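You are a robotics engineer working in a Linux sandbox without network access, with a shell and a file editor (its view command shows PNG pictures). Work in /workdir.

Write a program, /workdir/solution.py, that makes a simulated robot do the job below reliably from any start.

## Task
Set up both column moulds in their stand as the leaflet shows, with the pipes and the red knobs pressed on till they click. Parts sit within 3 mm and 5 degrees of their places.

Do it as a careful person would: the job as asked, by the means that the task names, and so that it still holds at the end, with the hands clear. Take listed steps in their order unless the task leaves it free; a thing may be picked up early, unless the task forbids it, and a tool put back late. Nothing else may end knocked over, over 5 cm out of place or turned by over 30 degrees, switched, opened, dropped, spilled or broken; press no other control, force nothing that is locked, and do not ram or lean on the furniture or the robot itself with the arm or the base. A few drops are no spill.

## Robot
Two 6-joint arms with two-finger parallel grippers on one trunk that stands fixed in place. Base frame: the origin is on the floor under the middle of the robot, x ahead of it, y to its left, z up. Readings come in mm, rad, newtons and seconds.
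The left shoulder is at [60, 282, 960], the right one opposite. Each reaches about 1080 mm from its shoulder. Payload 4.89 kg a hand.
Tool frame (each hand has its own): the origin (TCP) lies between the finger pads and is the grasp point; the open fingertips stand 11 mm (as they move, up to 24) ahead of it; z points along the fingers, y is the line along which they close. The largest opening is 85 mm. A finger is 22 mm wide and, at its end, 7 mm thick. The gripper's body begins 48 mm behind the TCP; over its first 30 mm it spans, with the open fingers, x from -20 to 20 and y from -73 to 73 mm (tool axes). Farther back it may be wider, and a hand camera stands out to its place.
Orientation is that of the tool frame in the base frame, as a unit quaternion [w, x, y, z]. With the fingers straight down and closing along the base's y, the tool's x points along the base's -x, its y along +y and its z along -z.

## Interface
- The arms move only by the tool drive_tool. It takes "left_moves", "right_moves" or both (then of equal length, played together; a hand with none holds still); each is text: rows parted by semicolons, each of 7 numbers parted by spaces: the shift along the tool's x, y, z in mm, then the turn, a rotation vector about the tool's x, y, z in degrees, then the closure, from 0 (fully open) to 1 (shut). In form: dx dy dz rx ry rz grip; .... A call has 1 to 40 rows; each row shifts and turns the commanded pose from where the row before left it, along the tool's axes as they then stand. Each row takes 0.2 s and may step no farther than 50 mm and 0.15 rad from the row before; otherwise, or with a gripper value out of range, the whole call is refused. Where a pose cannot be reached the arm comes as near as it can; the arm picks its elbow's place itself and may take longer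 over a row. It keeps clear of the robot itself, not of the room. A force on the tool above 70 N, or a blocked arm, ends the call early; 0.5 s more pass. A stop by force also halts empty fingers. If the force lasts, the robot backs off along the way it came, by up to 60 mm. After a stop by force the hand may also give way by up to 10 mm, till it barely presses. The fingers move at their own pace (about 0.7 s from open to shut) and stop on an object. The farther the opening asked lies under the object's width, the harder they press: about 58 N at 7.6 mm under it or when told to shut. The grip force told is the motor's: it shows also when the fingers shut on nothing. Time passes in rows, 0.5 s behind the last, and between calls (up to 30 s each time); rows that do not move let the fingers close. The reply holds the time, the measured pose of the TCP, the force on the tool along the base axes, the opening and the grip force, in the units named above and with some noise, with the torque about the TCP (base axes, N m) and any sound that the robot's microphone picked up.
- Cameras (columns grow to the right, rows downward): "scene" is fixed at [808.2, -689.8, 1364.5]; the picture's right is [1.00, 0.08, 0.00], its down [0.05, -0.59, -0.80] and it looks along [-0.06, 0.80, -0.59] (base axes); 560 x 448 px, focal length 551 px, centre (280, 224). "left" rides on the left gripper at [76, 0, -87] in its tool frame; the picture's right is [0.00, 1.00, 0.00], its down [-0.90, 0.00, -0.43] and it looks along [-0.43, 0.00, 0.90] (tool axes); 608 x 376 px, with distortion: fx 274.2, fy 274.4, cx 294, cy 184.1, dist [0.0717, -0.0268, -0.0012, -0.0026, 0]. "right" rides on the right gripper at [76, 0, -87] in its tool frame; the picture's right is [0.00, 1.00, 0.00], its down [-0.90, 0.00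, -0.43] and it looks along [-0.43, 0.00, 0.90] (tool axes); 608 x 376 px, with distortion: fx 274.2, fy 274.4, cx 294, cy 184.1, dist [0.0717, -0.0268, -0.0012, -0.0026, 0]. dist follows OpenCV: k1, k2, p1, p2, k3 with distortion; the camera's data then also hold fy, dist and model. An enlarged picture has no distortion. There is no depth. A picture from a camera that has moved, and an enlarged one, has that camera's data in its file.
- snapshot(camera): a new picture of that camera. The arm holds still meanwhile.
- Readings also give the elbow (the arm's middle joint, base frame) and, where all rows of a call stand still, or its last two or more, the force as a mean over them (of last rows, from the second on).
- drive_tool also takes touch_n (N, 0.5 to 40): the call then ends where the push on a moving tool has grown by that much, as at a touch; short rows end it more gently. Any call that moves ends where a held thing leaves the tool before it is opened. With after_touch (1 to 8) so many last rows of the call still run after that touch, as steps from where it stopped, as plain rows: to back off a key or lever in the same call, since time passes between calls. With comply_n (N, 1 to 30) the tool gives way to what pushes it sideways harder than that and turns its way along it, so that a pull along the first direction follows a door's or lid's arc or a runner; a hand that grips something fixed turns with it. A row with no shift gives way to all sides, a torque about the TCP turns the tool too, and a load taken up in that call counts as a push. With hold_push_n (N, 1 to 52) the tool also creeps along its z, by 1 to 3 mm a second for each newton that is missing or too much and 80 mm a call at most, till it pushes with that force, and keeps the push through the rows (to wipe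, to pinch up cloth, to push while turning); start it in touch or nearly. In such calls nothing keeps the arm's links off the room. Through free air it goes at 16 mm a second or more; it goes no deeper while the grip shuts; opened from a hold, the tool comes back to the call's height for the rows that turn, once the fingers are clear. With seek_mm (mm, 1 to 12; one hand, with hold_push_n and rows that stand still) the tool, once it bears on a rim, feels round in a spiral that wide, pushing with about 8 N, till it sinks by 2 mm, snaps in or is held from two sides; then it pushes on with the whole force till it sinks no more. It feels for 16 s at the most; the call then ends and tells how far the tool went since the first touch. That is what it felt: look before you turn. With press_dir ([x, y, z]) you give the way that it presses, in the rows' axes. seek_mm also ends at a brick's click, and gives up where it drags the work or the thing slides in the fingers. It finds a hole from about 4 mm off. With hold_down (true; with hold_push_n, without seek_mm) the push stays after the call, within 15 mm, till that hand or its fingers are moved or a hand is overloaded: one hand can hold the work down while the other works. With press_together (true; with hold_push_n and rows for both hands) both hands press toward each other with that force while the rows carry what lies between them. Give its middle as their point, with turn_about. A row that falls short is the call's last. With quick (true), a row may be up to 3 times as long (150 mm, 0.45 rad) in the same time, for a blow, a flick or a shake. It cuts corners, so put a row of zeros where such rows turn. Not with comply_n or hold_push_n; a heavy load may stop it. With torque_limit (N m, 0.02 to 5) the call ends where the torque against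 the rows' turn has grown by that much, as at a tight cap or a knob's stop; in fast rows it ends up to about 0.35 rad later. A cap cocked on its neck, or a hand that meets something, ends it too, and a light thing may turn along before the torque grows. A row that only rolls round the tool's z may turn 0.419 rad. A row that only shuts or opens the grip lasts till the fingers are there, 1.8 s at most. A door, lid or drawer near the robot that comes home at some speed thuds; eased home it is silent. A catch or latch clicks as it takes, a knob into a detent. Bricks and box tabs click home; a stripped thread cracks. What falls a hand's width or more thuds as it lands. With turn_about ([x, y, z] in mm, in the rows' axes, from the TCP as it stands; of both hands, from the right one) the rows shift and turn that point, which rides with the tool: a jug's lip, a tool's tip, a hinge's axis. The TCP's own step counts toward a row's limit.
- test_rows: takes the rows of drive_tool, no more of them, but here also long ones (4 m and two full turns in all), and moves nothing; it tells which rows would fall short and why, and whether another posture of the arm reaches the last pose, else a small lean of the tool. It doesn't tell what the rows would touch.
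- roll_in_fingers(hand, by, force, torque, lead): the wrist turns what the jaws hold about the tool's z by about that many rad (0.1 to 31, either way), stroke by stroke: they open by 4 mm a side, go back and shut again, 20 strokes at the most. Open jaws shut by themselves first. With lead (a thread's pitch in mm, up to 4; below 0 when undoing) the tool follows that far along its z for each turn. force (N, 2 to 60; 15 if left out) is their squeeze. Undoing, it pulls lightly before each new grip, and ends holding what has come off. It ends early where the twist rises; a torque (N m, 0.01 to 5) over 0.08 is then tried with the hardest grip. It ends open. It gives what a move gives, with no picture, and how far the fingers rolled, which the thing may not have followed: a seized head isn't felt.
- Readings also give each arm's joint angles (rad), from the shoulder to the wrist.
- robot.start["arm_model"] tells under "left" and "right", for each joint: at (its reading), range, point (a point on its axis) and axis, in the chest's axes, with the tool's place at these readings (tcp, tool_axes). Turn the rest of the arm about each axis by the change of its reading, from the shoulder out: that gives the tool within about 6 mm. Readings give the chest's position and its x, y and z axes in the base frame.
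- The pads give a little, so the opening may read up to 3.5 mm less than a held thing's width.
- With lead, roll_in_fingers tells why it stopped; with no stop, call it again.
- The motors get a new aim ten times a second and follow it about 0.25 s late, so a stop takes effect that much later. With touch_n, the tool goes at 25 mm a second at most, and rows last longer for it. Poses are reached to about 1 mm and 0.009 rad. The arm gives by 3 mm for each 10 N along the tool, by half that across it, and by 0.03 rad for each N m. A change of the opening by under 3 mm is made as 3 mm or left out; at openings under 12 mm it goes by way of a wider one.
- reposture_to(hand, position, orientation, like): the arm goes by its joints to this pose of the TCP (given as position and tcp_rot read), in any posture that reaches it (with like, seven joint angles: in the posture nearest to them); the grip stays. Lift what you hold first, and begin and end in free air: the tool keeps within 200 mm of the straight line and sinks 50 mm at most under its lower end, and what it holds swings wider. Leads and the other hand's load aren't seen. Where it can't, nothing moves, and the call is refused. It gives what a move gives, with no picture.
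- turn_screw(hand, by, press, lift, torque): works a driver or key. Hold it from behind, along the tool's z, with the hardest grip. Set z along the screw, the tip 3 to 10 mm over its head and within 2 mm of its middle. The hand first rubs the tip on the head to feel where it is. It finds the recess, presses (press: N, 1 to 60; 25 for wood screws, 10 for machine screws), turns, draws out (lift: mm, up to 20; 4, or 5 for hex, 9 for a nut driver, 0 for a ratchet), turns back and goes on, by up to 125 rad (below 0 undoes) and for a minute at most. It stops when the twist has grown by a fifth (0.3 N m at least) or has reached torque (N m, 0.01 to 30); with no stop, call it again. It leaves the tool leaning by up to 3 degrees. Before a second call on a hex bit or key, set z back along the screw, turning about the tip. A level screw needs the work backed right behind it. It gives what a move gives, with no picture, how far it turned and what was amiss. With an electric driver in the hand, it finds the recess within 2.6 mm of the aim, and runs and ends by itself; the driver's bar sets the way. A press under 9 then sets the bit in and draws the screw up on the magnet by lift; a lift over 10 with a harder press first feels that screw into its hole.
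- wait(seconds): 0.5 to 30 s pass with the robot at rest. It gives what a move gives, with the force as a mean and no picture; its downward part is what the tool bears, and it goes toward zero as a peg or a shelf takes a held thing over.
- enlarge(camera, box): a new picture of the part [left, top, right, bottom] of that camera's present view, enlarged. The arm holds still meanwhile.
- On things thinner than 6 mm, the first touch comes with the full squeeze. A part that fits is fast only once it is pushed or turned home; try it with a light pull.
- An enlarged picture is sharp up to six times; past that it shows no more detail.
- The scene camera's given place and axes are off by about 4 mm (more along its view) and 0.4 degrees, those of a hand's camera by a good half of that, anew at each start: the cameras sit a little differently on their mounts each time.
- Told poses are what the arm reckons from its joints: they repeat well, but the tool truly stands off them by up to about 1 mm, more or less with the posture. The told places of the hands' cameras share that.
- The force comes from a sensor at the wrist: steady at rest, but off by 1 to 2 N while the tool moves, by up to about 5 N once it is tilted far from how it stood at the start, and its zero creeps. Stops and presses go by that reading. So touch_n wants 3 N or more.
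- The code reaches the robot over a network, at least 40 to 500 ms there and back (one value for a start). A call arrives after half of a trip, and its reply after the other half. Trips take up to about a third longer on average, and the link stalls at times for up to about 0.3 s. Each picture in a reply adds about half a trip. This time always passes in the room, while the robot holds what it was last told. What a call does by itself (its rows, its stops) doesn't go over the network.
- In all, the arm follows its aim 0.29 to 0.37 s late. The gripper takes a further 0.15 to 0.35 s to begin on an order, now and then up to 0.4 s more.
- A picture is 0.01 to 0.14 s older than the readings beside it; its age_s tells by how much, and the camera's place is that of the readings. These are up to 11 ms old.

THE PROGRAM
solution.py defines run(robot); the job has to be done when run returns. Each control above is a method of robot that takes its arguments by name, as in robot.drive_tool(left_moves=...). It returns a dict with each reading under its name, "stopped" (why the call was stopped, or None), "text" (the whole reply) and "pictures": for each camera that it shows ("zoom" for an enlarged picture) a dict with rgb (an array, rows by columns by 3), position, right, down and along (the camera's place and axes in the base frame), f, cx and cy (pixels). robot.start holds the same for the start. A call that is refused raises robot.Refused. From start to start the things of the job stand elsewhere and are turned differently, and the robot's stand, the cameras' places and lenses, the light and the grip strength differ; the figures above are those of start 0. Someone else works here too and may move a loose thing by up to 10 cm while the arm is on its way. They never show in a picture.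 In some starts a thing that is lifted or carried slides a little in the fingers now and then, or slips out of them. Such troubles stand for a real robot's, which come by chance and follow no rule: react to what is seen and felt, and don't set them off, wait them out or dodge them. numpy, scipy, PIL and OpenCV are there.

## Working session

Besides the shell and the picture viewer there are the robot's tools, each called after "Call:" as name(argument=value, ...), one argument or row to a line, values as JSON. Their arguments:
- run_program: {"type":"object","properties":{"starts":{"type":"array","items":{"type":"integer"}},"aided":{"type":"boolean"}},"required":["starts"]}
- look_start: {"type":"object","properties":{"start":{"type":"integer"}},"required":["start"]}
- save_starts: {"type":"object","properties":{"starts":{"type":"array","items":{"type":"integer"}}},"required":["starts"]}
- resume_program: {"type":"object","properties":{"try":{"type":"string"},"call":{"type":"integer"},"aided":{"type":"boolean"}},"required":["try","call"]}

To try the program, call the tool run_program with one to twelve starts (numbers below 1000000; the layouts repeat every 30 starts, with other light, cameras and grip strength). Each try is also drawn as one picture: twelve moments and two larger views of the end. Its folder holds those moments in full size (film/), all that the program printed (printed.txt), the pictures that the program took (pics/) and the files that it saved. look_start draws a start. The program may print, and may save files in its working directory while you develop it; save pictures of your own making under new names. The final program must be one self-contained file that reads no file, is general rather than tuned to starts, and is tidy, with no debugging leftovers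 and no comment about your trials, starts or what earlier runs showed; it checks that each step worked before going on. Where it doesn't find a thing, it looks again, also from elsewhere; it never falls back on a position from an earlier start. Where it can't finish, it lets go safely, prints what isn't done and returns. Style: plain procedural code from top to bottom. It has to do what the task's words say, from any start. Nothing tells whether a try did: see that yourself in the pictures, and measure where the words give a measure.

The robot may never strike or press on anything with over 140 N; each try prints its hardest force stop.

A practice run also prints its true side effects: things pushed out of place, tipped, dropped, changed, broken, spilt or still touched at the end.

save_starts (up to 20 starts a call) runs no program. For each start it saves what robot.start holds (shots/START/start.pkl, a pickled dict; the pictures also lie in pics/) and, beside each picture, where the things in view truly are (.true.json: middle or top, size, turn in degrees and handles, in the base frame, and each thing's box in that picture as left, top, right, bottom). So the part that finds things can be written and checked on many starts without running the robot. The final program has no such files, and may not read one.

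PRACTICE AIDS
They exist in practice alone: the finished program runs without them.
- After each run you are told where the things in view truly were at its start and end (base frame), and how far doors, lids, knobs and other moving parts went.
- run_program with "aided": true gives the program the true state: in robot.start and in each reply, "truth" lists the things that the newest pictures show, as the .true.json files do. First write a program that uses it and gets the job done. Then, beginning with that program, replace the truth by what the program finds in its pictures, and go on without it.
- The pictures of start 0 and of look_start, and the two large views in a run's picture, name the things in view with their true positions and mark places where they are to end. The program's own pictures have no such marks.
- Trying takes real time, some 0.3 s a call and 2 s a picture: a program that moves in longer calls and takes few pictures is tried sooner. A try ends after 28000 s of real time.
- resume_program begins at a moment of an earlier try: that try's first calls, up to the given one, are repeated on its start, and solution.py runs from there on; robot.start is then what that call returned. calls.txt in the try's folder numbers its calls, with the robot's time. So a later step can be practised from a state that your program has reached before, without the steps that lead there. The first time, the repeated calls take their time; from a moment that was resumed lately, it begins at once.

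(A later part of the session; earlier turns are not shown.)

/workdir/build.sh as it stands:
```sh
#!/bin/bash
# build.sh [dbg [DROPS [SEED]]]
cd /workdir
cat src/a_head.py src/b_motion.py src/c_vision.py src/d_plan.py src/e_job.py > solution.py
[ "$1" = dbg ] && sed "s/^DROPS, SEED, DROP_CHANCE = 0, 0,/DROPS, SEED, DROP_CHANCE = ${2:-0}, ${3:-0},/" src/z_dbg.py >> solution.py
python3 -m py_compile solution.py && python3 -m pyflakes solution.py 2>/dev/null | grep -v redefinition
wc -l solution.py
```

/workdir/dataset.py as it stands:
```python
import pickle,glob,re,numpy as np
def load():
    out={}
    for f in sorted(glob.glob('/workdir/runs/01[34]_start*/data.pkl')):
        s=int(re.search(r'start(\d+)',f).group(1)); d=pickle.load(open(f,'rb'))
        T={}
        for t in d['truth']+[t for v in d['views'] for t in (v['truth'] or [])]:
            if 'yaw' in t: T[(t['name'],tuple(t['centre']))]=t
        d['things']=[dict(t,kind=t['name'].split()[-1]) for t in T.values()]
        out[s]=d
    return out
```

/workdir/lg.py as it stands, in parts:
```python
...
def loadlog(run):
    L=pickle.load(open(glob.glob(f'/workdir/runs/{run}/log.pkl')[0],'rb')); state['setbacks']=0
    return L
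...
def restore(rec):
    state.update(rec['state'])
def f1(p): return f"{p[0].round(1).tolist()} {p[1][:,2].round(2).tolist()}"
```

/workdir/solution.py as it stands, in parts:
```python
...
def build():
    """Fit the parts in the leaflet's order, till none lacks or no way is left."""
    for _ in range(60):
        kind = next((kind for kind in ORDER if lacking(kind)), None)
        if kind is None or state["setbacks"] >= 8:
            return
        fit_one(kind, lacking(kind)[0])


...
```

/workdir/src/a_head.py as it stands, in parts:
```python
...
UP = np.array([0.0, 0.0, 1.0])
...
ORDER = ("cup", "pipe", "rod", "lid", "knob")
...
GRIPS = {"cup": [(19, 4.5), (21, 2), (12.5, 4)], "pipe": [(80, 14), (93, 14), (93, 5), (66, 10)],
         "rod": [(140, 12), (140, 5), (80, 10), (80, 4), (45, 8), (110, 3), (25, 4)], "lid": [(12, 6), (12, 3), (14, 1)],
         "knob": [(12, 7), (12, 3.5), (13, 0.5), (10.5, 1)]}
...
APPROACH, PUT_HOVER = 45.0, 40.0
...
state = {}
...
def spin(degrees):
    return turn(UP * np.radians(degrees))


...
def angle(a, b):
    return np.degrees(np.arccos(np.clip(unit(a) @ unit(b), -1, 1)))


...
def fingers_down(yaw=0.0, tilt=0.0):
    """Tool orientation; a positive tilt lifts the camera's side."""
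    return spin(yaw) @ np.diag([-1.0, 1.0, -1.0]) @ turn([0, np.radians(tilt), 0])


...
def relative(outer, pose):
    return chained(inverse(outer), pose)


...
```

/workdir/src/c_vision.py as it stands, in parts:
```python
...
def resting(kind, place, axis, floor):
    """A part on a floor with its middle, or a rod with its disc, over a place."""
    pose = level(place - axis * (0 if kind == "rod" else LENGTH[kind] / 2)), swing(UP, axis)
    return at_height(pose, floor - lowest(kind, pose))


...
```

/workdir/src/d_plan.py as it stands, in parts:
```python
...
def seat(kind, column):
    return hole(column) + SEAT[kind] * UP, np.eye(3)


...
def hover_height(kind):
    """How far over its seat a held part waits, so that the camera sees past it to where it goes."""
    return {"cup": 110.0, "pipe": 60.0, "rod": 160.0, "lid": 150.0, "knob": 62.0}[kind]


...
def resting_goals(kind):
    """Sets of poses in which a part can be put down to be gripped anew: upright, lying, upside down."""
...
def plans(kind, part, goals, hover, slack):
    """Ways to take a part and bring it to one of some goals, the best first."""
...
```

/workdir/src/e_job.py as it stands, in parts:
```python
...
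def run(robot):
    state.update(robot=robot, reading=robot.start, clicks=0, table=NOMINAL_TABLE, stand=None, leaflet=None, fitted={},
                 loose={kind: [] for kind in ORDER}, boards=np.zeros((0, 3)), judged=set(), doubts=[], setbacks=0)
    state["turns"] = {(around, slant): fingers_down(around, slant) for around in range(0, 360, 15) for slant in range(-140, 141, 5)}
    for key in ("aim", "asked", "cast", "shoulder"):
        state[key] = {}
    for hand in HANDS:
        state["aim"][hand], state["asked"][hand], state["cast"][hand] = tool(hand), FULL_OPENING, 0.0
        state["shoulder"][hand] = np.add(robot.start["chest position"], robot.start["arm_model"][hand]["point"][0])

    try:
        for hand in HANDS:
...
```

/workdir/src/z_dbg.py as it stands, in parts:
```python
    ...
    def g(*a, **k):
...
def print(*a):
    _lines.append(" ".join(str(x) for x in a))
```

```bash
cd /workdir && cat src/z_dbg.py && cat lg.py && cat vw.py && cat mkresume.py
```

```text
# ---------------------------------------------------------------- debugging (practice only)
import pickle, time, traceback, copy
DROPS, SEED, DROP_CHANCE = 0, 0, {"cup": .25, "pipe": .15, "rod": .35, "lid": .45, "knob": .6}
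LOG = {"views": [], "fits": []}
_depth = [0]


def _fmt(v):
    if isinstance(v, tuple) and len(v) == 2 and isinstance(v[1], np.ndarray) and v[1].shape == (3, 3):
        return f"<{v[0].round(1).tolist()} z{v[1][:, 2].round(2).tolist()}>".replace(", ", ",")
    if isinstance(v, np.ndarray):
        return str(v.round(1).tolist()).replace(", ", ",") if v.size < 7 else "arr"
        if "grasp" in v:
            h = v["held"]
            return f"plan({v['hand']} {v['kind']} c{v['cost']:.1f} w{v['width']} g{_fmt(v['grasp'])} held{_fmt(h)} put{_fmt(v['put'])})"
        return f"v{v['id']}" if "id" in v else "dict"
    if isinstance(v, (list, tuple)):
        return "[" + ",".join(_fmt(x) for x in v[:6]) + "]"
    if isinstance(v, (float, np.floating)):
        return f"{v:.2f}"
    return str(v)[:70]


def _trace(name, args=True):
    f = globals()[name]

    def g(*a, **k):
        t0 = time.process_time()
        _depth[0] += 1
        try:
            r = f(*a, **k)
        finally:
            _depth[0] -= 1
        shown = ",".join(_fmt(x) for x in a) if args is True else ",".join(_fmt(a[i]) for i in args)
        print(f"{state['reading']['time']:.0f} " + " " * _depth[0] + f"{name}({shown}) -> {_fmt(r)} [{time.process_time() - t0:.0f}s]")
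        return r
    globals()[name] = g


_look, _fit, _drive, _note, _run, _reaches, _merit, _route = look, fit, drive, note, run, reaches, merit, route
_quiet = [0]


def look(hand, point, radius):
    v = _look(hand, point, radius)
    v["id"] = len(LOG["views"])
    v["truth"] = _last[0].get("truth")
    LOG["views"].append({k: (cv2.imencode(".png", x.astype(np.uint8), [cv2.IMWRITE_PNG_COMPRESSION, 3])[1] if k == "rgb" else x) for k, x in v.items()})
    return v


def _snap():
    return copy.deepcopy({k: state[k] for k in ("mount", "cast", "leaflet", "table", "stand", "fitted", "loose", "shoulder", "mat", "boards", "aim", "pipe board") if k in state})


def fit(kind, pose, views, spread, reach, covers=()):
    r = _fit(kind, pose, views, spread, reach, covers)
    who = traceback.extract_stack(limit=2)[0].name
    if who not in ("best_attitude", "calibrate", "find_stand", "turned_over"):
        LOG["fits"].append(dict(who=who, kind=kind, pose=pose, views=[v["id"] for v in views], spread=spread, reach=reach, covers=covers, out=r, state=_snap()))
        m = _merit(kind, r[0], views, covers) if kind in ORDER else 0
        print(f"      #{len(LOG['fits']) - 1} {who} {kind} {_fmt(views)} at {_fmt(r[0][0])} d{_fmt(middle_of(kind, r[0]) - middle_of(kind, pose))} a{angle(r[0][1][:, 2], pose[1][:, 2]):.1f} sup {r[1]:.2f} merit {m:.2f}")
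    return r


def drive(hand, path, step=42.0, **options):
    r = _drive(hand, path, step, **options)
    if r or options.get('touch_n', 6) != 6:
        print(f"      drive {hand} {options} at {_fmt(tool(hand)[0])} off {_fmt(tool(hand)[0] - path[-1][0])} F{state['reading'][hand + '_force']} op {opening(hand)} {str(r)[:60]}")
    return r


def reaches(hand, path):
    r = _reaches(hand, path)
    if not r:
        print("      NOREACH", hand, _fmt(path[-1]), _last[0]["text"][:170].replace("\n", " "))
    return r


def route(hand, start, goal, width, cloud, held=None):
    r = _route(hand, start, goal, width, cloud, held)
    if r is None:
        print("      NOROUTE", hand, _fmt(start), _fmt(goal))
    return r


_last = [None]


def note(reply):
    _last[0] = reply
    if reply.get("stopped") and "changed" not in reply["stopped"] and "left the tool" not in reply["stopped"]:
        print("      STOP", reply["time"], reply["stopped"][:150])
    for line in reply["text"].split("\n"):
        if line.startswith("heard"):
            print("      ", reply["time"], line)
    return _note(reply)


_find_parts = find_parts


def find_parts(kind, views, middle, half, floors=None):
    r = _find_parts(kind, views, middle, half, floors)
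    LOG.setdefault("finds", []).append(dict(floors=floors, kind=kind, views=[v["id"] for v in views], middle=middle, half=half, out=r, state=_snap()))
    return r


for _n, _a in dict(find_stand=[], find_leaflet=[], calibrate=[0], get_bearings=[], gauge=[], survey=True, search_table=True, refind_stand=[], is_seated=True,
                   choose=[0, 3, 4], pick=[], lose=[], carry=[], measure_held=[], recover=[1], insert=[], put_down=[], give_up=[], press=True, fit_one=True, secure=[1, 2], teeters=[0], roll_clear=True, touch=[1]).items():
    _trace(_n, _a)


class _Dropper:
    """Practice: opens the fingers at a random moment of a carry."""

    def __init__(self, robot):
        self.robot, self.count, self.left = robot, None, DROPS
        self.rng = np.random.default_rng(int(abs(robot.start["left_position"][0] * 10)) + SEED)

    def __getattr__(self, name):
        return getattr(self.robot, name)

    def drive_tool(self, **k):
        key = [a for a in k if a.endswith("_moves")][0]
        if self.count is None or not key.startswith(self.hand):
            return self.robot.drive_tool(**k)
        rows = [r.split() for r in k[key].split(";")]
        if k.get("touch_n") == 4:
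            self.count = None
        if self.count is None or self.count >= len(rows) - 1:
            self.count = self.count and max(self.count - len(rows), 0)
            return self.robot.drive_tool(**k)
        shut = rows[0][-1]
        rows = rows[:self.count + 3]
        for r in rows[self.count:]:
            r[-1] = str(max(float(shut) - 0.3, 0))
        self.count = None
        self.robot.drive_tool(**{key: ";".join(" ".join(r) for r in rows)})
        self.robot.wait(seconds=0.6)
        reply = self.robot.drive_tool(**{key: "0 0 0 0 0 0 " + shut})
        reply["stopped"] = "stopped in row 0 (test hand): the held thing left the tool (injected)"
        self.left -= 1
        return reply


_pick = pick


def pick(plan):
    r = _pick(plan)
    d = state["robot"]
    if DROPS:
        d.count = None
        if r and d.left > 0 and d.rng.random() < DROP_CHANCE.get(plan["kind"], 0):
            d.count, d.hand = int(d.rng.integers(2, 40)), plan["hand"]
            print("      INJECT", d.count)
    return r


def run(robot):
    try:
        _run(_Dropper(robot) if DROPS else robot)
    finally:
        LOG["state"] = _snap()
        pickle.dump(LOG, open("log.pkl", "wb"))
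        open("trace.txt", "w").write("\n".join(_lines))
        _print(f"cpu {time.process_time():.0f}s rss {__import__('resource').getrusage(0).ru_maxrss // 1024}", _lines[-1][:200], "|", " ".join(sorted({l.split("(")[0].split()[-1] + "!" for l in _lines if ("-> False" in l and "teeters" not in l) or "lose(" in l or "put_down(" in l} | {w for l in _lines for w in ("STOP", "NOREACH", "NOROUTE") if w in l})))


_lines, _print = [], print


def print(*a):
    _lines.append(" ".join(str(x) for x in a))
# helpers for logged runs
from off import *
import pickle,glob
def loadlog(run):
    L=pickle.load(open(glob.glob(f'/workdir/runs/{run}/log.pkl')[0],'rb')); state['setbacks']=0
    return L
def pix(v): return v['rgb'] if v['rgb'].ndim==3 else cv2.imdecode(v['rgb'],1)
def lviews(L,ids):
    return [{**L['views'][i],'rgb':pix(L['views'][i]).astype(np.float32)} for i in ids]
def restore(rec):
    state.update(rec['state'])
def f1(p): return f"{p[0].round(1).tolist()} {p[1][:,2].round(2).tolist()}"
# vw.py RUN ids... : montage of logged views
import sys,pickle,numpy as np
from PIL import Image,ImageDraw
from lg import pix
L=pickle.load(open(f'/workdir/runs/{sys.argv[1]}/log.pkl','rb')); sc=float(sys.argv[2]); ids=list(map(int,sys.argv[3:]))
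ims=[Image.fromarray(pix(L['views'][i])).resize((int(608*sc),int(376*sc)),Image.LANCZOS) for i in ids]
cols=min(len(ims),int(1300/(608*sc))); M=Image.new('RGB',(cols*ims[0].width,-(-len(ims)//cols)*ims[0].height))
for k,(i,im) in enumerate(zip(ids,ims)):
    ImageDraw.Draw(im).text((3,3),str(i),fill=(255,0,0)); M.paste(im,((k%cols)*im.width,(k//cols)*im.height))
M.save('/workdir/tmp/a.png')
# mkresume.py RUN [find index] : debug build that goes on with build() from a logged state
import sys,pickle,base64,os,numpy as np
os.system('./build.sh dbg')
L=pickle.load(open(f'runs/{sys.argv[1]}/log.pkl','rb'))
st=L['finds'][int(sys.argv[2])]['state'] if len(sys.argv)>2 else L['state']
s0=pickle.load(open('shots/0/start.pkl','rb'))
pics={h:{**{k:s0['pictures'][h][k] for k in('f','cx','cy')},'rgb':np.zeros((376,608,0))} for h in('left','right')}
blob=base64.b64encode(pickle.dumps((st,pics,{k:s0[k] for k in('arm_model','chest position')}))).decode()
open('solution.py','a').write(f'''

import base64
_st, _pics, _more = pickle.loads(base64.b64decode("{blob}"))
_run2 = run


def get_bearings():
    state.update({{k: v for k, v in _st.items() if k != "aim"}})
    return True


def steady_pipes():
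    pass


def run(robot):
    robot.start["pictures"] = _pics
    robot.start.update(_more)
    _run2(robot)
''')
```

```bash
cd /workdir && grep -n "" runs/026_start93/trace.txt | sed -n 120,178p | cut -c1-220; python3 - <<'E'
from lg import *
L=loadlog('026_start93')
print(len(L['views']))
for i,f in enumerate(L['finds']):
    if f['kind']=='lid' and f['out']: print(i,f['views'],[f1(p) for p in f['out']])
E
```

```text
120:      drive right {'touch_n': 4} at [563.9,37.9,904.0] off [0.8,-0.2,6.0] F[-0.3, -0.2, 1.5] op 6.1 stopped in row 38 (right hand): the force on the tool change
121:577  insert() -> True [1s]
122:      #43 track_stand stand [v132,v134] at [510.3,31.8,759.6] d[-0.7,-0.7,-0.0] a0.0 sup 0.84 merit 0.00
123:      #44 is_seated rod [v133,v135] at [564.0,37.9,751.8] d[2.0,-0.1,0.2] a0.1 sup 0.83 merit 0.00
124:583   is_seated(right,rod,1) -> True [0s]
125:583  secure(rod,1) -> None [0s]
126:583 fit_one(rod,1) -> None [7s]
127:589  survey(rod,[526.3,-130.2,827.6],0) -> [<[526.0,-130.4,749.6] z[-0.0,-0.0,1.0]>] [6s]
128:589  choose(rod,160.00,0.00) -> plan(right rod c3.2 w24.0 g<[526.0,-130.7,901.7] z[0.0,0.0,-1.0]> held<[0.0,0.0,152.1] z[0.0,-0.0,-1.0]> put<[458.6,25.7,903.7] z[0.0,0.0,-1.0]>) [0s]
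129:      #45 pick rod [v140] at [526.1,-130.4,749.6] d[-0.2,0.0,0.0] a0.2 sup 0.75 merit 0.97
130:607  pick() -> True [0s]
131:      INJECT 2
132:      drive right {} at [517.7,-111.7,942.1] off [59.1,-137.4,-121.6] F[0.1, -0.2, -1.0] op 0.0 stopped in row 0 (test hand): the held thing left the tool (
133:612   carry() -> False [0s]
134:612  insert() -> False [0s]
135:615   lose() -> <[517.6,-111.7,739.9] z[0.0,0.0,1.0]> [0s]
136:615  recover(0) -> None [0s]
137:615 fit_one(rod,0) -> None [6s]
138:622  survey(rod,[517.6,-111.7,817.4],0) -> [<[526.5,-130.8,749.0] z[-0.0,-0.0,1.0]>] [9s]
139:635  survey(rod,[526.4,-130.9,826.5],0) -> [<[526.5,-130.9,749.4] z[-0.0,-0.0,1.0]>] [6s]
140:635  choose(rod,160.00,0.00) -> plan(right rod c3.2 w24.0 g<[526.5,-131.3,901.5] z[0.0,0.0,-1.0]> held<[0.0,0.0,152.1] z[0.0,-0.0,-1.0]> put<[458.6,25.7,903.7] z[0.0,0.0,-1.0]>) [0s]
141:      #46 pick rod [v149] at [526.5,-131.2,749.3] d[-0.2,-0.1,-0.1] a0.1 sup 0.74 merit 0.97
142:653  pick() -> True [0s]
143:659   carry() -> True [0s]
144:      #47 measure_held rod [v152] at [458.4,24.8,914.7] d[0.2,-0.5,2.5] a0.5 sup 0.82 merit 1.14
145:      #48 measure_held rod [v152] at [458.5,24.8,914.5] d[0.1,-0.6,10.3] a0.4 sup 0.83 merit 1.14
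146:      #49 measure_held rod [v152] at [460.7,26.0,900.2] d[0.5,-0.4,4.0] a1.1 sup 0.65 merit 0.86
147:      #50 measure_held rod [v152] at [462.4,27.0,891.7] d[1.1,-0.0,3.5] a2.1 sup 0.65 merit 0.87
148:      #51 measure_held rod [v152] at [464.2,28.0,882.8] d[1.7,0.3,2.5] a3.1 sup 0.63 merit 0.81
149:      #52 measure_held rod [v152] at [455.8,23.3,875.4] d[-0.3,-0.8,3.2] a2.3 sup 0.67 merit 0.48
150:659   measure_held() -> True [0s]
151:      #53 track_stand stand [v150,v151] at [510.0,32.1,759.7] d[-0.3,0.3,0.1] a0.0 sup 0.82 merit 0.00
152:      #54 track_part pipe [v151] at [459.2,25.8,752.4] d[0.2,-0.4,-0.2] a0.2 sup 0.82 merit 0.98
153:      drive right {'touch_n': 4} at [459.8,26.2,904.1] off [0.3,-0.3,6.1] F[0.4, 0.1, 0.8] op 6.1 stopped in row 38 (right hand): the force on the tool change
154:686  insert() -> True [1s]
155:      #55 track_stand stand [v153,v155] at [510.6,31.8,759.7] d[0.6,-0.3,-0.0] a0.0 sup 0.85 merit 0.00
156:      #56 is_seated rod [v154,v156] at [460.7,26.6,752.2] d[1.7,0.4,0.5] a0.1 sup 0.80 merit 0.00
157:692   is_seated(right,rod,0) -> True [0s]
158:692  secure(rod,0) -> None [0s]
159:692 fit_one(rod,0) -> None [17s]
160:699  survey(lid,[436.7,-221.3,758.0],0) -> [<[437.1,-221.4,749.6] z[0.0,-0.0,1.0]>] [6s]
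161:699  choose(lid,150.00,0.00) -> plan(right lid c2.4 w74.0 g<[437.1,-221.4,775.7] z[-0.0,0.0,-1.0]> held<[0.0,-0.0,26.1] z[0.0,0.0,-1.0]> put<[562.3,37.7,880.7] z[0.0,-0.0,-1.0]>) [0s]
162:      #57 pick lid [v161] at [437.0,-221.6,749.8] d[-0.1,-0.2,0.2] a0.1 sup 0.90 merit 1.17
163:718  pick() -> True [0s]
164:      INJECT 7
165:      drive right {} at [520.6,-49.2,945.6] off [-41.7,-86.9,-85.1] F[-0.1, -0.6, -0.2] op 47.7 stopped in row 0 (test hand): the held thing left the tool (
166:724   carry() -> False [0s]
167:724  insert() -> False [0s]
168:727   lose() -> <[520.2,-49.4,739.9] z[0.0,0.0,1.0]> [0s]
169:727  recover(1) -> None [0s]
170:727 fit_one(lid,1) -> None [7s]
171:733  survey(lid,[350.8,-89.6,755.9],0) -> [<[349.7,-91.4,746.8] z[0.03,0.33,0.94]>,<[512.7,-36.8,760.4] z[-0.61,-0.5,0.61]>] [10s]
172:733  choose(lid,150.00,0.00) -> plan(right lid c2.8 w74.0 g<[350.4,-85.3,772.0] z[-0.02,-0.16,-0.99]> held<[2.1,0.0,25.9] z[-0.17,0.0,-0.98]> put<[560.2,36.4,880.5] z[0.15,0.09,-0.98]>) [0s]
173:      #58 pick lid [v166] at [349.9,-91.5,747.1] d[0.1,-0.0,0.3] a0.3 sup 0.87 merit 1.16
174:757  pick() -> True [0s]
175:762   carry() -> True [0s]
176:      #59 measure_held lid [v169] at [562.7,37.8,1004.9] d[0.5,0.0,0.1] a1.0 sup 0.85 merit 1.08
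177:      #60 measure_held lid [v169] at [562.7,37.8,1004.9] d[0.5,0.0,8.1] a1.1 sup 0.86 merit 1.09
178:762   measure_held() -> True [0s]
254
3 [0, 1, 2, 3, 4, 5, 6, 7, 8, 9, 10, 11, 12, 13, 14, 15] ['[350.8, -92.6, 746.4] [0.01, 0.33, 0.94]', '[437.8, -222.6, 748.8] [0.0, -0.0, 1.0]']
8 [26, 27, 28, 29, 30, 31, 32, 33, 34, 35, 36, 37, 38, 39, 40, 41] ['[350.7, -92.6, 747.4] [0.01, 0.34, 0.94]', '[437.6, -222.7, 748.7] [-0.0, 0.0, 1.0]']
40 [136, 137, 138, 139] ['[436.7, -221.2, 749.3] [-0.0, -0.0, 1.0]']
43 [141, 142, 143, 144] ['[436.8, -221.2, 749.4] [0.0, 0.0, 1.0]']
46 [145, 146, 147, 148] ['[436.7, -221.3, 749.0] [0.0, 0.0, 1.0]']
48 [157, 158, 159, 160] ['[437.1, -221.4, 749.6] [0.0, -0.0, 1.0]']
50 [162, 163, 164, 165] ['[349.7, -91.4, 746.8] [0.03, 0.33, 0.94]', '[512.7, -36.8, 760.4] [-0.61, -0.5, 0.61]']
52 [174, 175, 176, 177] ['[510.3, -43.7, 768.7] [-0.05, 0.43, -0.9]']
54 [178, 179] ['[509.5, -44.8, 768.3] [-0.04, 0.42, -0.9]']
55 [180, 181, 182, 183] ['[510.3, -43.8, 768.5] [-0.05, 0.43, -0.9]']
57 [184, 185, 186, 187] ['[510.0, -43.7, 768.8] [-0.05, 0.43, -0.9]']
59 [188, 189] ['[509.2, -44.9, 768.1] [-0.05, 0.42, -0.9]']
60 [190, 191, 192, 193] ['[510.4, -43.7, 768.1] [-0.04, 0.43, -0.9]']
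62 [194, 195, 196, 197] ['[510.3, -44.0, 768.4] [-0.05, 0.43, -0.9]']
64 [198, 199] ['[509.3, -44.7, 768.9] [-0.05, 0.43, -0.9]']
65 [200, 201, 202, 203] ['[510.3, -43.8, 768.2] [-0.05, 0.42, -0.9]']
67 [204, 205, 206, 207] ['[510.2, -44.0, 768.9] [-0.05, 0.42, -0.9]']
69 [208, 209] ['[509.3, -44.8, 767.9] [-0.04, 0.42, -0.9]']
70 [210, 211, 212, 213] ['[510.1, -43.9, 768.7] [-0.04, 0.43, -0.9]']
72 [214, 215, 216, 217] ['[510.4, -43.8, 768.3] [-0.05, 0.43, -0.9]']
74 [218, 219] ['[509.1, -44.8, 768.0] [-0.04, 0.43, -0.9]']
75 [220, 221, 222, 223] ['[510.6, -43.9, 768.1] [-0.05, 0.42, -0.9]']
77 [224, 225, 226, 227] ['[510.4, -43.9, 768.5] [-0.03, 0.43, -0.9]']
79 [228, 229] ['[509.4, -44.7, 768.4] [-0.04, 0.43, -0.9]']
80 [230, 231, 232, 233] ['[510.5, -43.6, 768.5] [-0.07, 0.41, -0.91]']
82 [234, 235, 236, 237] ['[510.4, -43.8, 768.2] [-0.05, 0.42, -0.9]']
84 [238, 239] ['[509.1, -44.6, 768.2] [-0.04, 0.43, -0.9]']
85 [240, 241, 242, 243] ['[510.3, -43.9, 768.8] [-0.05, 0.43, -0.9]']
87 [244, 245, 246, 247] ['[510.5, -43.9, 768.3] [-0.04, 0.42, -0.9]']
89 [248, 249] ['[509.2, -45.0, 767.7] [-0.05, 0.42, -0.9]']
90 [250, 251, 252, 253] ['[510.3, -43.7, 768.4] [-0.04, 0.43, -0.9]']
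```

```bash
cd /workdir && python3 vw.py 026_start93 1.0 174 175 184 185
```

```text
(no output)
```

View /workdir/tmp/a.png

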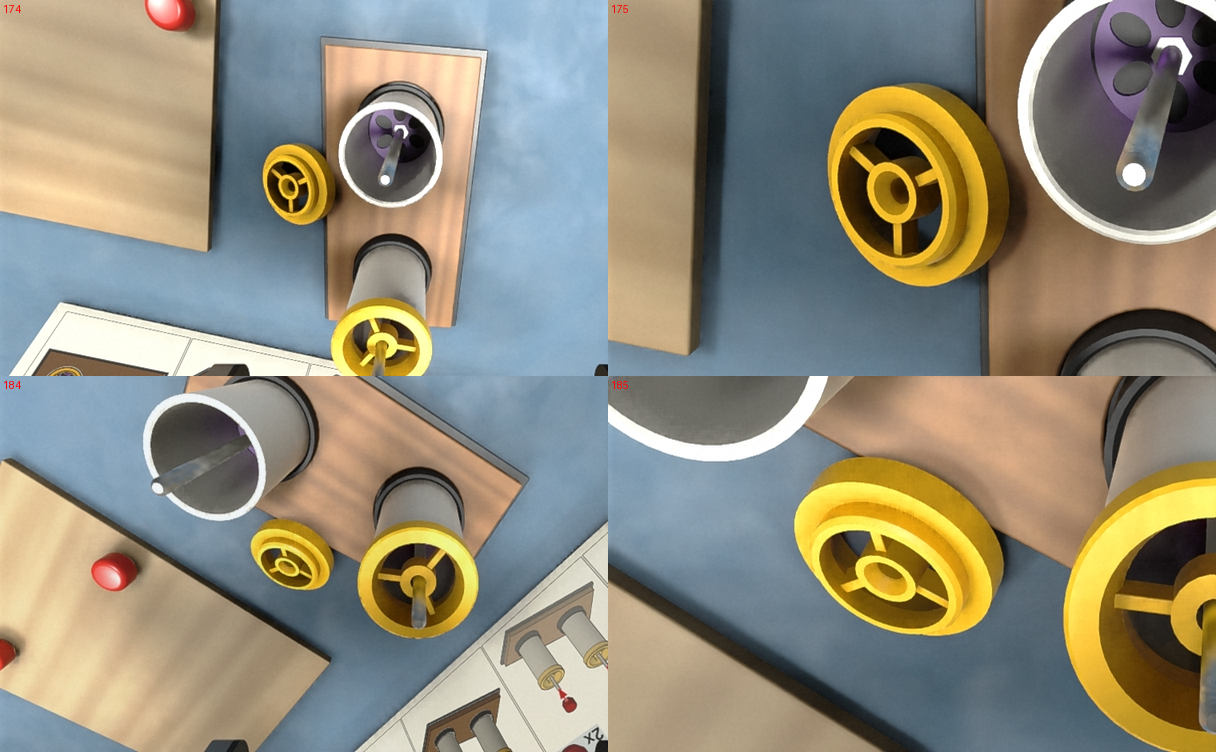

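```bash
cd /workdir && cat off.py && cat > t21.py <<'E'
from lg import *
import time,sys
L=loadlog('026_start93')
restore(L['finds'][55]); 
state['turns']={(a,s):fingers_down(a,s) for a in range(0,360,15) for s in range(-180,181,5)}
part=L['finds'][55]['out'][0]; state['loose']['lid']=[part]
print(f1(part), {k:len(v) for k,v in state['loose'].items()})
for slack in (0,5):
  for name,goals,hover in [('seat',[seat('lid',0)],150)]+[(i,g,PUT_HOVER) for i,g in enumerate(resting_goals('lid'))]:
    t=time.time(); ps=[p for p,_ in zip(plans('lid',part,goals,hover,slack),range(3))]
    print(slack,name,[(p['hand'],round(p['cost'],1),f1(p['grasp']),p['width']) for p in ps],round(time.time()-t,1))
E
sed -i 's/range(-140, 141, 5)/range(-180, 180, 5)/' src/d_plan.py src/e_job.py && python3 t21.py
```

```text
# offline helpers
import sys,time,numpy as np,cv2
from PIL import Image
import os
src=''.join(open('/workdir/src/'+f).read() for f in('a_head.py','b_motion.py','c_vision.py','d_plan.py','e_job.py') if os.path.exists('/workdir/src/'+f))
exec(compile(src,'sol','exec'),globals())
from dataset import load
sheet_=sheet
def mk(v):
    h=v['hand']; q=Rotation.from_matrix(v['tools'][h][1]).as_quat()
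    state['reading']={h+'_position':v['tools'][h][0],h+'_tcp_rot':[q[3],*q[:3]],h+'_opening':v['open'][h]}
    w=make_view(h,v['pic']); w['tag']=v['tag']; return w
def reset():
    state.update(mount={h:np.zeros(6) for h in HANDS},cast={h:0. for h in HANDS},leaflet=None,table=740.)
def draw(view,items,scale=1):
    im=np.ascontiguousarray(cv2.resize(view['rgb'].astype(np.uint8),None,fx=scale,fy=scale,interpolation=cv2.INTER_CUBIC))
    for kind,pose in items:
        P=(flat_outline(kind,pose) if kind not in ORDER else part_outline(kind,pose,camera(view)[0]))[0]
        ok=in_sight(view,P)
        for p,o in zip(project(view,P)[0],ok):
            if abs(p).max()<3000: cv2.circle(im,tuple((((p+.5)*scale-.5)*16).astype(int)),int(16*.8),(0,255,0) if o else (255,0,255),-1,cv2.LINE_AA,4)
    return im
def tiles(ims,cols,f='/workdir/tmp/a.png',scale=1):
    ims=list(ims)+[ims[0]*0]*(-len(ims)%cols)
    im=Image.fromarray(np.vstack([np.hstack(ims[i:i+cols]) for i in range(0,len(ims),cols)]))
    im.resize((int(im.width*scale),int(im.height*scale)),Image.LANCZOS).save(f)
def true_axis(t):
    return spin(t['yaw'])@turn([np.radians(t['tilt']),0,0])@UP
[510.3, -43.8, 768.5] [-0.05, 0.43, -0.9] {'cup': 0, 'pipe': 0, 'rod': 0, 'lid': 1, 'knob': 2}
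0 seat [] 2.2
0 0 [] 2.1
0 1 [] 2.0
0 2 [('right', np.float64(46.3), '[509.9, -40.3, 774.7] [-0.01, 0.09, -1.0]', 74.0), ('left', np.float64(47.4), '[509.9, -40.3, 774.7] [-0.01, 0.09, -1.0]', 74.0), ('right', np.float64(47.8), '[509.9, -39.6, 774.9] [-0.01, 0.09, -1.0]', 74.0)] 2.2
5 seat [] 2.0
5 0 [] 2.1
5 1 [] 2.1
5 2 [('right', np.float64(46.3), '[509.9, -40.3, 774.7] [-0.01, 0.09, -1.0]', 74.0), ('left', np.float64(47.4), '[509.9, -40.3, 774.7] [-0.01, 0.09, -1.0]', 74.0), ('right', np.float64(47.8), '[509.9, -39.6, 774.9] [-0.01, 0.09, -1.0]', 74.0)] 2.3
```

```bash
cd /workdir && grep -n -E "\b(78[5-9]|79[0-7])\.[0-9]" runs/026_start93/calls.txt | cut -c1-140 | head -30; grep -l "put_down" runs/0[12]*/trace.txt | while read f; do echo $f $(grep -c "put_down" $f) $(grep -B12 "put_down" $f | grep -o "choose([a-z]*" | sort | uniq -c | tr '\n' ' '); done
```

```text
525:525 786.0 s drive_tool
526:526 786.1 s test_rows
527:527 787.9 s drive_tool
528:528 787.9 s enlarge
529:529 788.1 s enlarge
530:530 788.3 s test_rows
531:531 790.4 s drive_tool
532:532 790.5 s enlarge
533:533 790.7 s enlarge
534:534 791.6 s test_rows
535:535 793.3 s drive_tool
536:536 793.4 s enlarge
537:537 793.6 s enlarge
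538:538 793.8 s test_rows
539:539 796.0 s drive_tool
540:540 796.1 s enlarge
541:541 796.2 s enlarge
runs/016_start5/trace.txt 1 2 choose(rod
runs/018_start0/trace.txt 1 1 choose(rod
runs/018_start11/trace.txt 1 3 choose(knob
runs/018_start17/trace.txt 2 2 choose(knob
runs/018_start19/trace.txt 2 5 choose(knob
runs/019_start17/trace.txt 1 1 choose(knob
runs/019_start2/trace.txt 1
runs/019_start3/trace.txt 2 1 choose(pipe
runs/019_start6/trace.txt 1 2 choose(pipe
runs/020_start15/trace.txt 2 2 choose(rod
runs/020_start16/trace.txt 1
runs/020_start18/trace.txt 1 3 choose(knob
runs/020_start4/trace.txt 2 1 choose(pipe
runs/021_start31/trace.txt 1 1 choose(rod
runs/021_start33/trace.txt 1 1 choose(rod
runs/021_start36/trace.txt 1 1 choose(pipe
runs/021_start40/trace.txt 2 1 choose(rod
runs/021_start42/trace.txt 2 2 choose(rod
runs/022_start31/trace.txt 1 3 choose(knob
runs/023_start43/trace.txt 3
runs/023_start47/trace.txt 1 1 choose(knob
runs/023_start49/trace.txt 1 2 choose(knob
runs/023_start62/trace.txt 4 3 choose(knob 3 choose(pipe
runs/023_start71/trace.txt 1 3 choose(knob
runs/025_start43/trace.txt 1 1 choose(pipe
runs/025_start62/trace.txt 2 3 choose(knob 1 choose(pipe
runs/025_start74/trace.txt 3 5 choose(rod
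runs/025_start76/trace.txt 1
runs/025_start79/trace.txt 1 1 choose(knob
runs/026_start94/trace.txt 1 1 choose(pipe
```

```bash
cd /workdir && python3 mkresume.py 026_start93 52
```

```text
1851 solution.py
```

Call:
resume_program(
  try="026_start93",
  call=533,
  aided=true,
)

```text
start 93: the program ran to its end; ended at 3182 s after 1324 calls; force stops 0; side effects: none; picture: runs/027_start93/film.png
truly, at the start (base frame, mm): column stand middle [509.0, 31.0, 750.0], turned 7.0 degrees; end cup middle [383.0, 397.0, 761.0], turned -82.0 degrees; pull rod middle [525.0, -131.0, 826.0], turned -168.0 degrees; guide lid middle [349.0, -89.0, 755.0], turned 174.0 degrees; end cup middle [372.0, 251.0, 761.0], turned 12.0 degrees; pull rod middle [533.0, -257.0, 826.0], turned -92.0 degrees; guide lid middle [436.0, -222.0, 758.0], turned 12.0 degrees; column pipe middle [510.0, 436.0, 774.0], turned -7.0 degrees; pull knob middle [414.0, -123.0, 760.0], turned -133.0 degrees; column pipe middle [470.0, 332.0, 774.0], turned -97.0 degrees; pull knob middle [360.0, -251.0, 760.0], turned 88.0 degrees; rod board middle [450.0, -202.0, 744.0], turned -92.0 degrees; pipe board middle [441.0, 353.0, 744.0], turned -82.0 degrees; face cloth middle [611.0, -507.0, 760.0], its own corners [[630.0, -434.0, 745.0], [555.0, -496.0, 743.0], [589.0, -651.0, 743.0], [707.0, -446.0, 745.0]], 35% lying open; column mould leaflet middle [758.0, -25.0, 873.0], turned -94.0 degrees
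truly, at the end (base frame, mm): column stand middle [509.0, 31.0, 750.0], turned 7.0 degrees; end cup middle [562.0, 37.0, 760.0], turned -106.0 degrees; pull rod middle [459.0, 26.0, 829.0], turned -169.0 degrees; guide lid middle [562.0, 37.0, 864.0], turned 119.0 degrees; end cup middle [459.0, 25.0, 760.0], turned 13.0 degrees; pull rod middle [562.0, 37.0, 829.0], turned -83.0 degrees; guide lid middle [641.0, 227.0, 749.0], turned -80.0 degrees; column pipe middle [562.0, 37.0, 807.0], turned 161.0 degrees; pull knob middle [414.0, -123.0, 760.0], turned -133.0 degrees; column pipe middle [459.0, 25.0, 807.0], turned 161.0 degrees; pull knob middle [360.0, -251.0, 760.0], turned 88.0 degrees; face cloth middle [611.0, -507.0, 760.0], its own corners [[630.0, -434.0, 745.0], [555.0, -496.0, 743.0], [589.0, -651.0, 743.0], [707.0, -446.0, 745.0]], 35% lying open; pipe board middle [441.0, 354.0, 744.0], turned -82.0 degrees
cpu 412s rss 348 Not done: lid of mould 1, knob of mould 1, knob of mould 2 | carry! lose! put_down!
```

```bash
cd /workdir && grep -v "choose(.*None" runs/027_start93/trace.txt | grep -v "^      #" | head -70 | cut -c1-300
```

```text
803  survey(lid,[507.2,-41.4,765.9],0) -> [<[510.5,-43.7,768.8] z[-0.05,0.43,-0.9]>] [5s]
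803  choose(lid,40.00,0.00) -> plan(right lid c46.3 w74.0 g<[510.1,-40.2,774.9] z[-0.01,0.09,-1.0]> held<[4.1,0.0,5.8] z[-0.34,0.0,0.94]> put<[453.5,215.4,764.0] z[-0.24,-0.24,-0.94]>) [1s]
830  pick() -> True [0s]
837   carry() -> True [0s]
837   measure_held() -> True [0s]
      drive right {'touch_n': 4} at [452.9,214.9,764.1] off [-0.5,-0.4,8.3] F[-0.6, 0.2, -0.1] op 56.1 stopped in row 30 (right hand): the force on the tool change
846  put_down() -> True [0s]
846 fit_one(lid,0) -> None [12s]
      drive right {} at [418.3,-518.6,1133.6] off [-1.7,1.4,3.6] F[-0.6, 0.0, -0.4] op 74.3 fell short
861  survey(lid,[449.5,210.8,750.0],0) -> [<[448.7,210.2,758.6] z[0.0,0.0,-1.0]>] [5s]
861  choose(lid,40.00,0.00) -> plan(left lid c50.4 w74.0 g<[451.5,209.2,763.4] z[-0.16,0.06,-0.99]> held<[2.1,0.0,5.2] z[-0.17,-0.0,0.98]> put<[682.3,231.2,764.7] z[-0.17,0.0,-0.98]>) [0s]
880  pick() -> True [0s]
885   carry() -> True [0s]
885   measure_held() -> True [0s]
      drive left {'touch_n': 4} at [683.3,231.1,764.2] off [0.8,-0.1,8.6] F[0.4, -0.5, 0.9] op 56.1 stopped in row 29 (left hand): the force on the tool changed
894  put_down() -> True [0s]
894 fit_one(lid,0) -> None [8s]
901  survey(lid,[680.2,230.8,750.2],0) -> [<[680.4,231.5,759.0] z[0.0,-0.0,-1.0]>] [3s]
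901  choose(lid,40.00,0.00) -> plan(left lid c49.3 w74.0 g<[684.4,229.7,763.4] z[-0.24,0.1,-0.97]> held<[3.1,0.0,5.5] z[-0.26,0.0,0.97]> put<[453.6,210.1,764.4] z[-0.25,0.07,-0.97]>) [0s]
918  pick() -> True [0s]
923   carry() -> True [0s]
923   measure_held() -> True [0s]
      drive left {'touch_n': 4} at [454.0,209.7,762.8] off [0.3,-0.2,8.2] F[0.4, -0.6, 0.8] op 56.1 stopped in row 31 (left hand): the force on the tool changed
933  put_down() -> True [0s]
933 fit_one(lid,0) -> None [6s]
940  survey(lid,[449.7,211.1,749.7],0) -> [<[449.5,210.8,759.1] z[0.0,0.0,-1.0]>] [4s]
940  choose(lid,40.00,0.00) -> plan(left lid c47.9 w74.0 g<[453.6,209.3,763.6] z[-0.24,0.09,-0.97]> held<[3.1,0.0,5.5] z[-0.26,0.0,0.97]> put<[683.8,231.2,764.4] z[-0.26,0.0,-0.97]>) [0s]
959  pick() -> True [0s]
963   carry() -> True [0s]
963   measure_held() -> True [0s]
      drive left {'touch_n': 4} at [684.5,231.4,769.2] off [0.7,0.1,13.9] F[0.2, -0.2, 0.8] op 56.1 stopped in row 26 (left hand): the force on the tool changed
972  put_down() -> True [0s]
972 fit_one(lid,0) -> None [8s]
979  survey(lid,[680.0,231.3,755.0],0) -> [<[679.3,233.1,758.6] z[0.0,-0.0,-1.0]>] [2s]
979  choose(lid,40.00,0.00) -> plan(left lid c51.7 w74.0 g<[682.1,232.2,763.4] z[-0.16,0.05,-0.99]> held<[2.1,0.0,5.2] z[-0.17,-0.0,0.98]> put<[452.2,210.5,764.7] z[-0.17,0.04,-0.98]>) [0s]
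997  pick() -> True [0s]
1001   carry() -> True [0s]
1001   measure_held() -> True [0s]
      drive left {'touch_n': 4} at [453.3,210.4,763.3] off [1.1,-0.1,8.6] F[0.0, -0.3, 0.8] op 55.2 stopped in row 31 (left hand): the force on the tool changed
1011  put_down() -> True [0s]
1011 fit_one(lid,0) -> None [6s]
1018  survey(lid,[450.1,211.1,749.7],0) -> [<[449.9,211.2,759.3] z[0.0,0.0,-1.0]>] [5s]
1018  choose(lid,40.00,0.00) -> plan(left lid c47.9 w74.0 g<[453.9,209.3,763.8] z[-0.23,0.11,-0.97]> held<[3.1,0.0,5.5] z[-0.26,-0.0,0.97]> put<[683.8,231.2,764.4] z[-0.26,0.0,-0.97]>) [1s]
1039  pick() -> True [0s]
1043   carry() -> True [0s]
1043   measure_held() -> True [0s]
      drive left {'touch_n': 4} at [683.2,231.5,765.3] off [-0.4,0.4,10.4] F[-0.5, 0.3, 1.4] op 56.1 stopped in row 30 (left hand): the force on the tool changed
1053  put_down() -> True [0s]
1053 fit_one(lid,0) -> None [9s]
1060  survey(lid,[678.8,231.4,751.3],0) -> [<[679.2,232.3,758.9] z[0.0,0.0,-1.0]>] [2s]
1060  choose(lid,40.00,0.00) -> plan(left lid c49.3 w74.0 g<[683.6,231.8,763.4] z[-0.26,0.03,-0.97]> held<[3.1,0.0,5.5] z[-0.26,0.0,0.97]> put<[453.6,210.1,764.4] z[-0.25,0.07,-0.97]>) [0s]
1077  pick() -> True [0s]
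1081   carry() -> True [0s]
1081   measure_held() -> True [0s]
      drive left {'touch_n': 4} at [454.5,209.5,763.6] off [0.7,-0.5,8.6] F[-0.1, -0.3, 0.8] op 55.6 stopped in row 31 (left hand): the force on the tool changed
1091  put_down() -> True [0s]
1091 fit_one(lid,0) -> None [5s]
1098  survey(lid,[449.8,210.6,749.9],0) -> [<[450.0,210.5,758.8] z[-0.0,0.0,-1.0]>] [5s]
1098  choose(lid,40.00,0.00) -> plan(left lid c50.4 w74.0 g<[452.7,209.4,763.6] z[-0.16,0.07,-0.98]> held<[2.1,0.0,5.2] z[-0.17,0.0,0.98]> put<[682.3,231.2,764.7] z[-0.17,0.0,-0.98]>) [0s]
1118  pick() -> True [0s]
1122   carry() -> True [0s]
1122   measure_held() -> True [0s]
      drive left {'touch_n': 4} at [683.7,230.6,763.6] off [1.3,-0.6,9.3] F[0.1, -0.2, 1.6] op 54.8 stopped in row 30 (left hand): the force on the tool changed
1132  put_down() -> True [0s]
1132 fit_one(lid,0) -> None [8s]
1139  survey(lid,[680.6,230.2,749.9],0) -> [<[680.8,230.6,758.9] z[0.0,0.0,-1.0]>] [3s]
1139  choose(lid,40.00,0.00) -> plan(left lid c51.7 w74.0 g<[683.7,229.8,763.7] z[-0.17,0.05,-0.98]> held<[2.1,-0.0,5.2] z[-0.17,-0.0,0.98]> put<[452.2,210.5,764.7] z[-0.17,0.04,-0.98]>) [0s]
1156  pick() -> True [0s]
1161   carry() -> True [0s]
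1161   measure_held() -> True [0s]
```

```bash
cd /workdir && cat > t22.py <<'E'
from lg import *
import time,sys
L=loadlog('026_start93')
restore(L['finds'][55]); 
state['turns']={(a,s):fingers_down(a,s) for a in range(0,360,15) for s in range(-180,181,5)}
full=dict(state['fitted'])
for kind in sys.argv[1:]:
  state['fitted']={k:v for k,v in full.items() if ORDER.index(k[0])<ORDER.index(kind)}
  if kind=='knob': state['fitted']['lid',0]=relative(state['stand'],seat('lid',0))
  for name,axis in [('down',-UP)]+[(f'edge{h}',spin(h)[:,0]) for h in (0,90,180,270)]:
    part=resting(kind,np.array([450,215,0.]),axis,state['table']); state['loose'][kind]=[part]
    for gname,goals,hover in [('seat',[seat(kind,0)],hover_height(kind))]+[(round(angle(g[0][1][:,2],UP)),g,PUT_HOVER) for g in resting_goals(kind)]:
        p=next(plans(kind,part,goals,hover,0.),None)
        if p:
            print(kind,name,'->',gname,p['hand'],round(p['cost'],1),f1(p['grasp']),p['width'],'held',f1(p['held']),'put',f1(p['put'])); break
    else: print(kind,name,'NONE')
  state['loose'][kind]=[]
E
python3 t22.py cup lid knob; sed -i 's/"lid": \[(12, 6), (12, 3), (14, 1)\],/"lid": [(12, 6), (12, 3), (14, 1), (0.5, 11)],/' src/a_head.py; python3 t22.py lid
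```

```text
cup down -> 90 left 36.7 [460.3, 209.0, 762.4] [-0.66, 0.38, -0.64] 76.0 held [9.6, 0.0, 7.5] [-0.77, 0.0, 0.64] put [599.7, 233.8, 782.9] [0.62, -0.17, -0.77]
cup edge0 -> seat left 10.6 [472.0, 215.0, 780.2] [-0.77, 0.0, -0.64] 76.0 held [13.5, 0.0, 33.6] [-0.64, 0.0, -0.77] put [447.2, 25.8, 782.1] [0.64, 0.0, -0.77]
cup edge90 -> seat left 11.2 [450.0, 237.0, 780.2] [-0.0, -0.77, -0.64] 76.0 held [13.5, 0.0, 33.6] [-0.64, 0.0, -0.77] put [447.2, 25.8, 782.1] [0.64, 0.0, -0.77]
cup edge180 -> 0 right 12.7 [434.9, 215.0, 781.3] [0.57, 0.0, -0.82] 76.0 held [-15.6, 0.0, 26.0] [0.82, -0.0, -0.57] put [599.4, 218.9, 769.6] [0.0, 0.82, -0.57]
cup edge270 -> seat left 10.8 [450.0, 193.0, 780.2] [0.0, 0.77, -0.64] 76.0 held [13.5, 0.0, 33.6] [-0.64, 0.0, -0.77] put [447.2, 25.8, 782.1] [0.64, 0.0, -0.77]
lid down -> 180 left 53.0 [451.3, 214.3, 762.9] [-0.08, 0.04, -1.0] 74.0 held [1.0, -0.0, 5.1] [-0.09, 0.0, 1.0] put [610.9, 231.2, 764.9] [-0.09, 0.0, -1.0]
lid edge0 -> seat left 9.1 [462.9, 215.0, 777.9] [-0.71, 0.0, -0.71] 74.0 held [8.5, 0.0, 22.5] [-0.71, 0.0, -0.71] put [449.8, 30.8, 876.6] [0.61, -0.35, -0.71]
lid edge90 -> seat left 9.6 [450.0, 227.9, 777.9] [-0.0, -0.71, -0.71] 74.0 held [8.5, 0.0, 22.5] [-0.71, 0.0, -0.71] put [449.8, 30.8, 876.6] [0.61, -0.35, -0.71]
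lid edge180 -> seat left 10.6 [440.0, 215.0, 780.1] [0.5, -0.0, -0.87] 74.0 held [10.4, 0.0, 20.1] [-0.87, 0.0, -0.5] put [449.8, 34.4, 873.7] [0.61, -0.61, -0.5]
lid edge270 -> seat left 9.5 [450.0, 203.9, 779.5] [0.0, 0.57, -0.82] 74.0 held [9.8, 0.0, 20.9] [-0.82, 0.0, -0.57] put [448.5, 31.6, 874.7] [0.71, -0.41, -0.57]
knob down -> 90 left 37.0 [466.2, 205.7, 764.5] [-0.71, 0.41, -0.57] 42.0 held [8.6, 0.0, 16.8] [-0.82, 0.0, 0.57] put [586.3, 234.7, 772.6] [0.55, -0.15, -0.82]
knob edge0 -> seat left 10.5 [465.4, 215.0, 766.3] [-0.71, 0.0, -0.71] 42.0 held [8.5, 0.0, 28.8] [-0.71, 0.0, -0.71] put [446.0, 33.0, 921.0] [0.61, -0.35, -0.71]
knob edge90 -> seat left 11.1 [450.0, 230.4, 766.3] [-0.0, -0.71, -0.71] 42.0 held [8.5, 0.0, 28.8] [-0.71, 0.0, -0.71] put [446.0, 33.0, 921.0] [0.61, -0.35, -0.71]
knob edge180 -> seat right 13.5 [437.3, 215.0, 768.6] [0.57, -0.0, -0.82] 42.0 held [9.8, 0.0, 27.2] [-0.82, 0.0, -0.57] put [446.7, 14.0, 918.3] [0.58, 0.58, -0.57]
knob edge270 -> seat left 11.4 [450.0, 203.8, 769.5] [0.0, 0.5, -0.87] 42.0 held [10.4, 0.0, 26.3] [-0.87, 0.0, -0.5] put [446.0, 38.3, 916.8] [0.61, -0.61, -0.5]
lid down -> 90 left 37.0 [456.4, 211.3, 762.6] [-0.71, 0.41, -0.57] 74.0 held [0.4, 0.0, 8.8] [-0.82, 0.0, 0.57] put [596.1, 234.8, 777.4] [0.55, -0.15, -0.82]
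lid edge0 -> seat left 9.1 [462.9, 215.0, 777.9] [-0.71, 0.0, -0.71] 74.0 held [8.5, 0.0, 22.5] [-0.71, 0.0, -0.71] put [449.8, 30.8, 876.6] [0.61, -0.35, -0.71]
lid edge90 -> seat left 9.6 [450.0, 227.9, 777.9] [-0.0, -0.71, -0.71] 74.0 held [8.5, 0.0, 22.5] [-0.71, 0.0, -0.71] put [449.8, 30.8, 876.6] [0.61, -0.35, -0.71]
lid edge180 -> seat left 10.6 [440.0, 215.0, 780.1] [0.5, -0.0, -0.87] 74.0 held [10.4, 0.0, 20.1] [-0.87, 0.0, -0.5] put [449.8, 34.4, 873.7] [0.61, -0.61, -0.5]
lid edge270 -> seat left 9.5 [450.0, 203.9, 779.5] [0.0, 0.57, -0.82] 74.0 held [9.8, 0.0, 20.9] [-0.82, 0.0, -0.57] put [448.5, 31.6, 874.7] [0.71, -0.41, -0.57]
```

```bash
cd /workdir && grep -E " (84[3-9]|85[0-2])\.[0-9] s" runs/027_start93/calls.txt | head; python3 - <<'E'
from lg import *
L=loadlog('027_start93')
for i,f in enumerate(L['finds'][:6]):
    print(i,f['kind'],f['views'],[f1(p) for p in f['out']],[f1(p) for p in f['state']['loose']['lid']])
E
```

```text
555 843.6 s drive_tool
556 845.0 s drive_tool
557 846.5 s drive_tool
558 847.3 s test_rows
0 lid [0, 1, 2, 3] ['[510.5, -43.7, 768.8] [-0.05, 0.43, -0.9]'] ['[512.7, -36.8, 760.4] [-0.61, -0.5, 0.61]']
1 knob [0, 1, 2, 3] [] ['[510.5, -43.7, 768.8] [-0.05, 0.43, -0.9]']
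2 lid [6, 7, 8, 9] ['[448.7, 210.2, 758.6] [0.0, 0.0, -1.0]'] ['[449.5, 210.7, 759.0] [0.01, 0.01, -1.0]']
3 knob [6, 7, 8, 9] [] ['[448.7, 210.2, 758.6] [0.0, 0.0, -1.0]']
4 lid [12, 13, 14, 15] ['[680.4, 231.5, 759.0] [0.0, -0.0, -1.0]'] ['[680.2, 230.9, 759.2] [-0.0, -0.01, -1.0]']
5 knob [12, 13, 14, 15] [] ['[680.4, 231.5, 759.0] [0.0, -0.0, -1.0]']
```

```bash
cd /workdir && python3 mkresume.py 027_start93 2 && sed -i 's/for _ in range(60):/for _ in range(9):/' solution.py && grep -n "range(9)" solution.py
```

```text
1851 solution.py
1628:    for _ in range(9):
```

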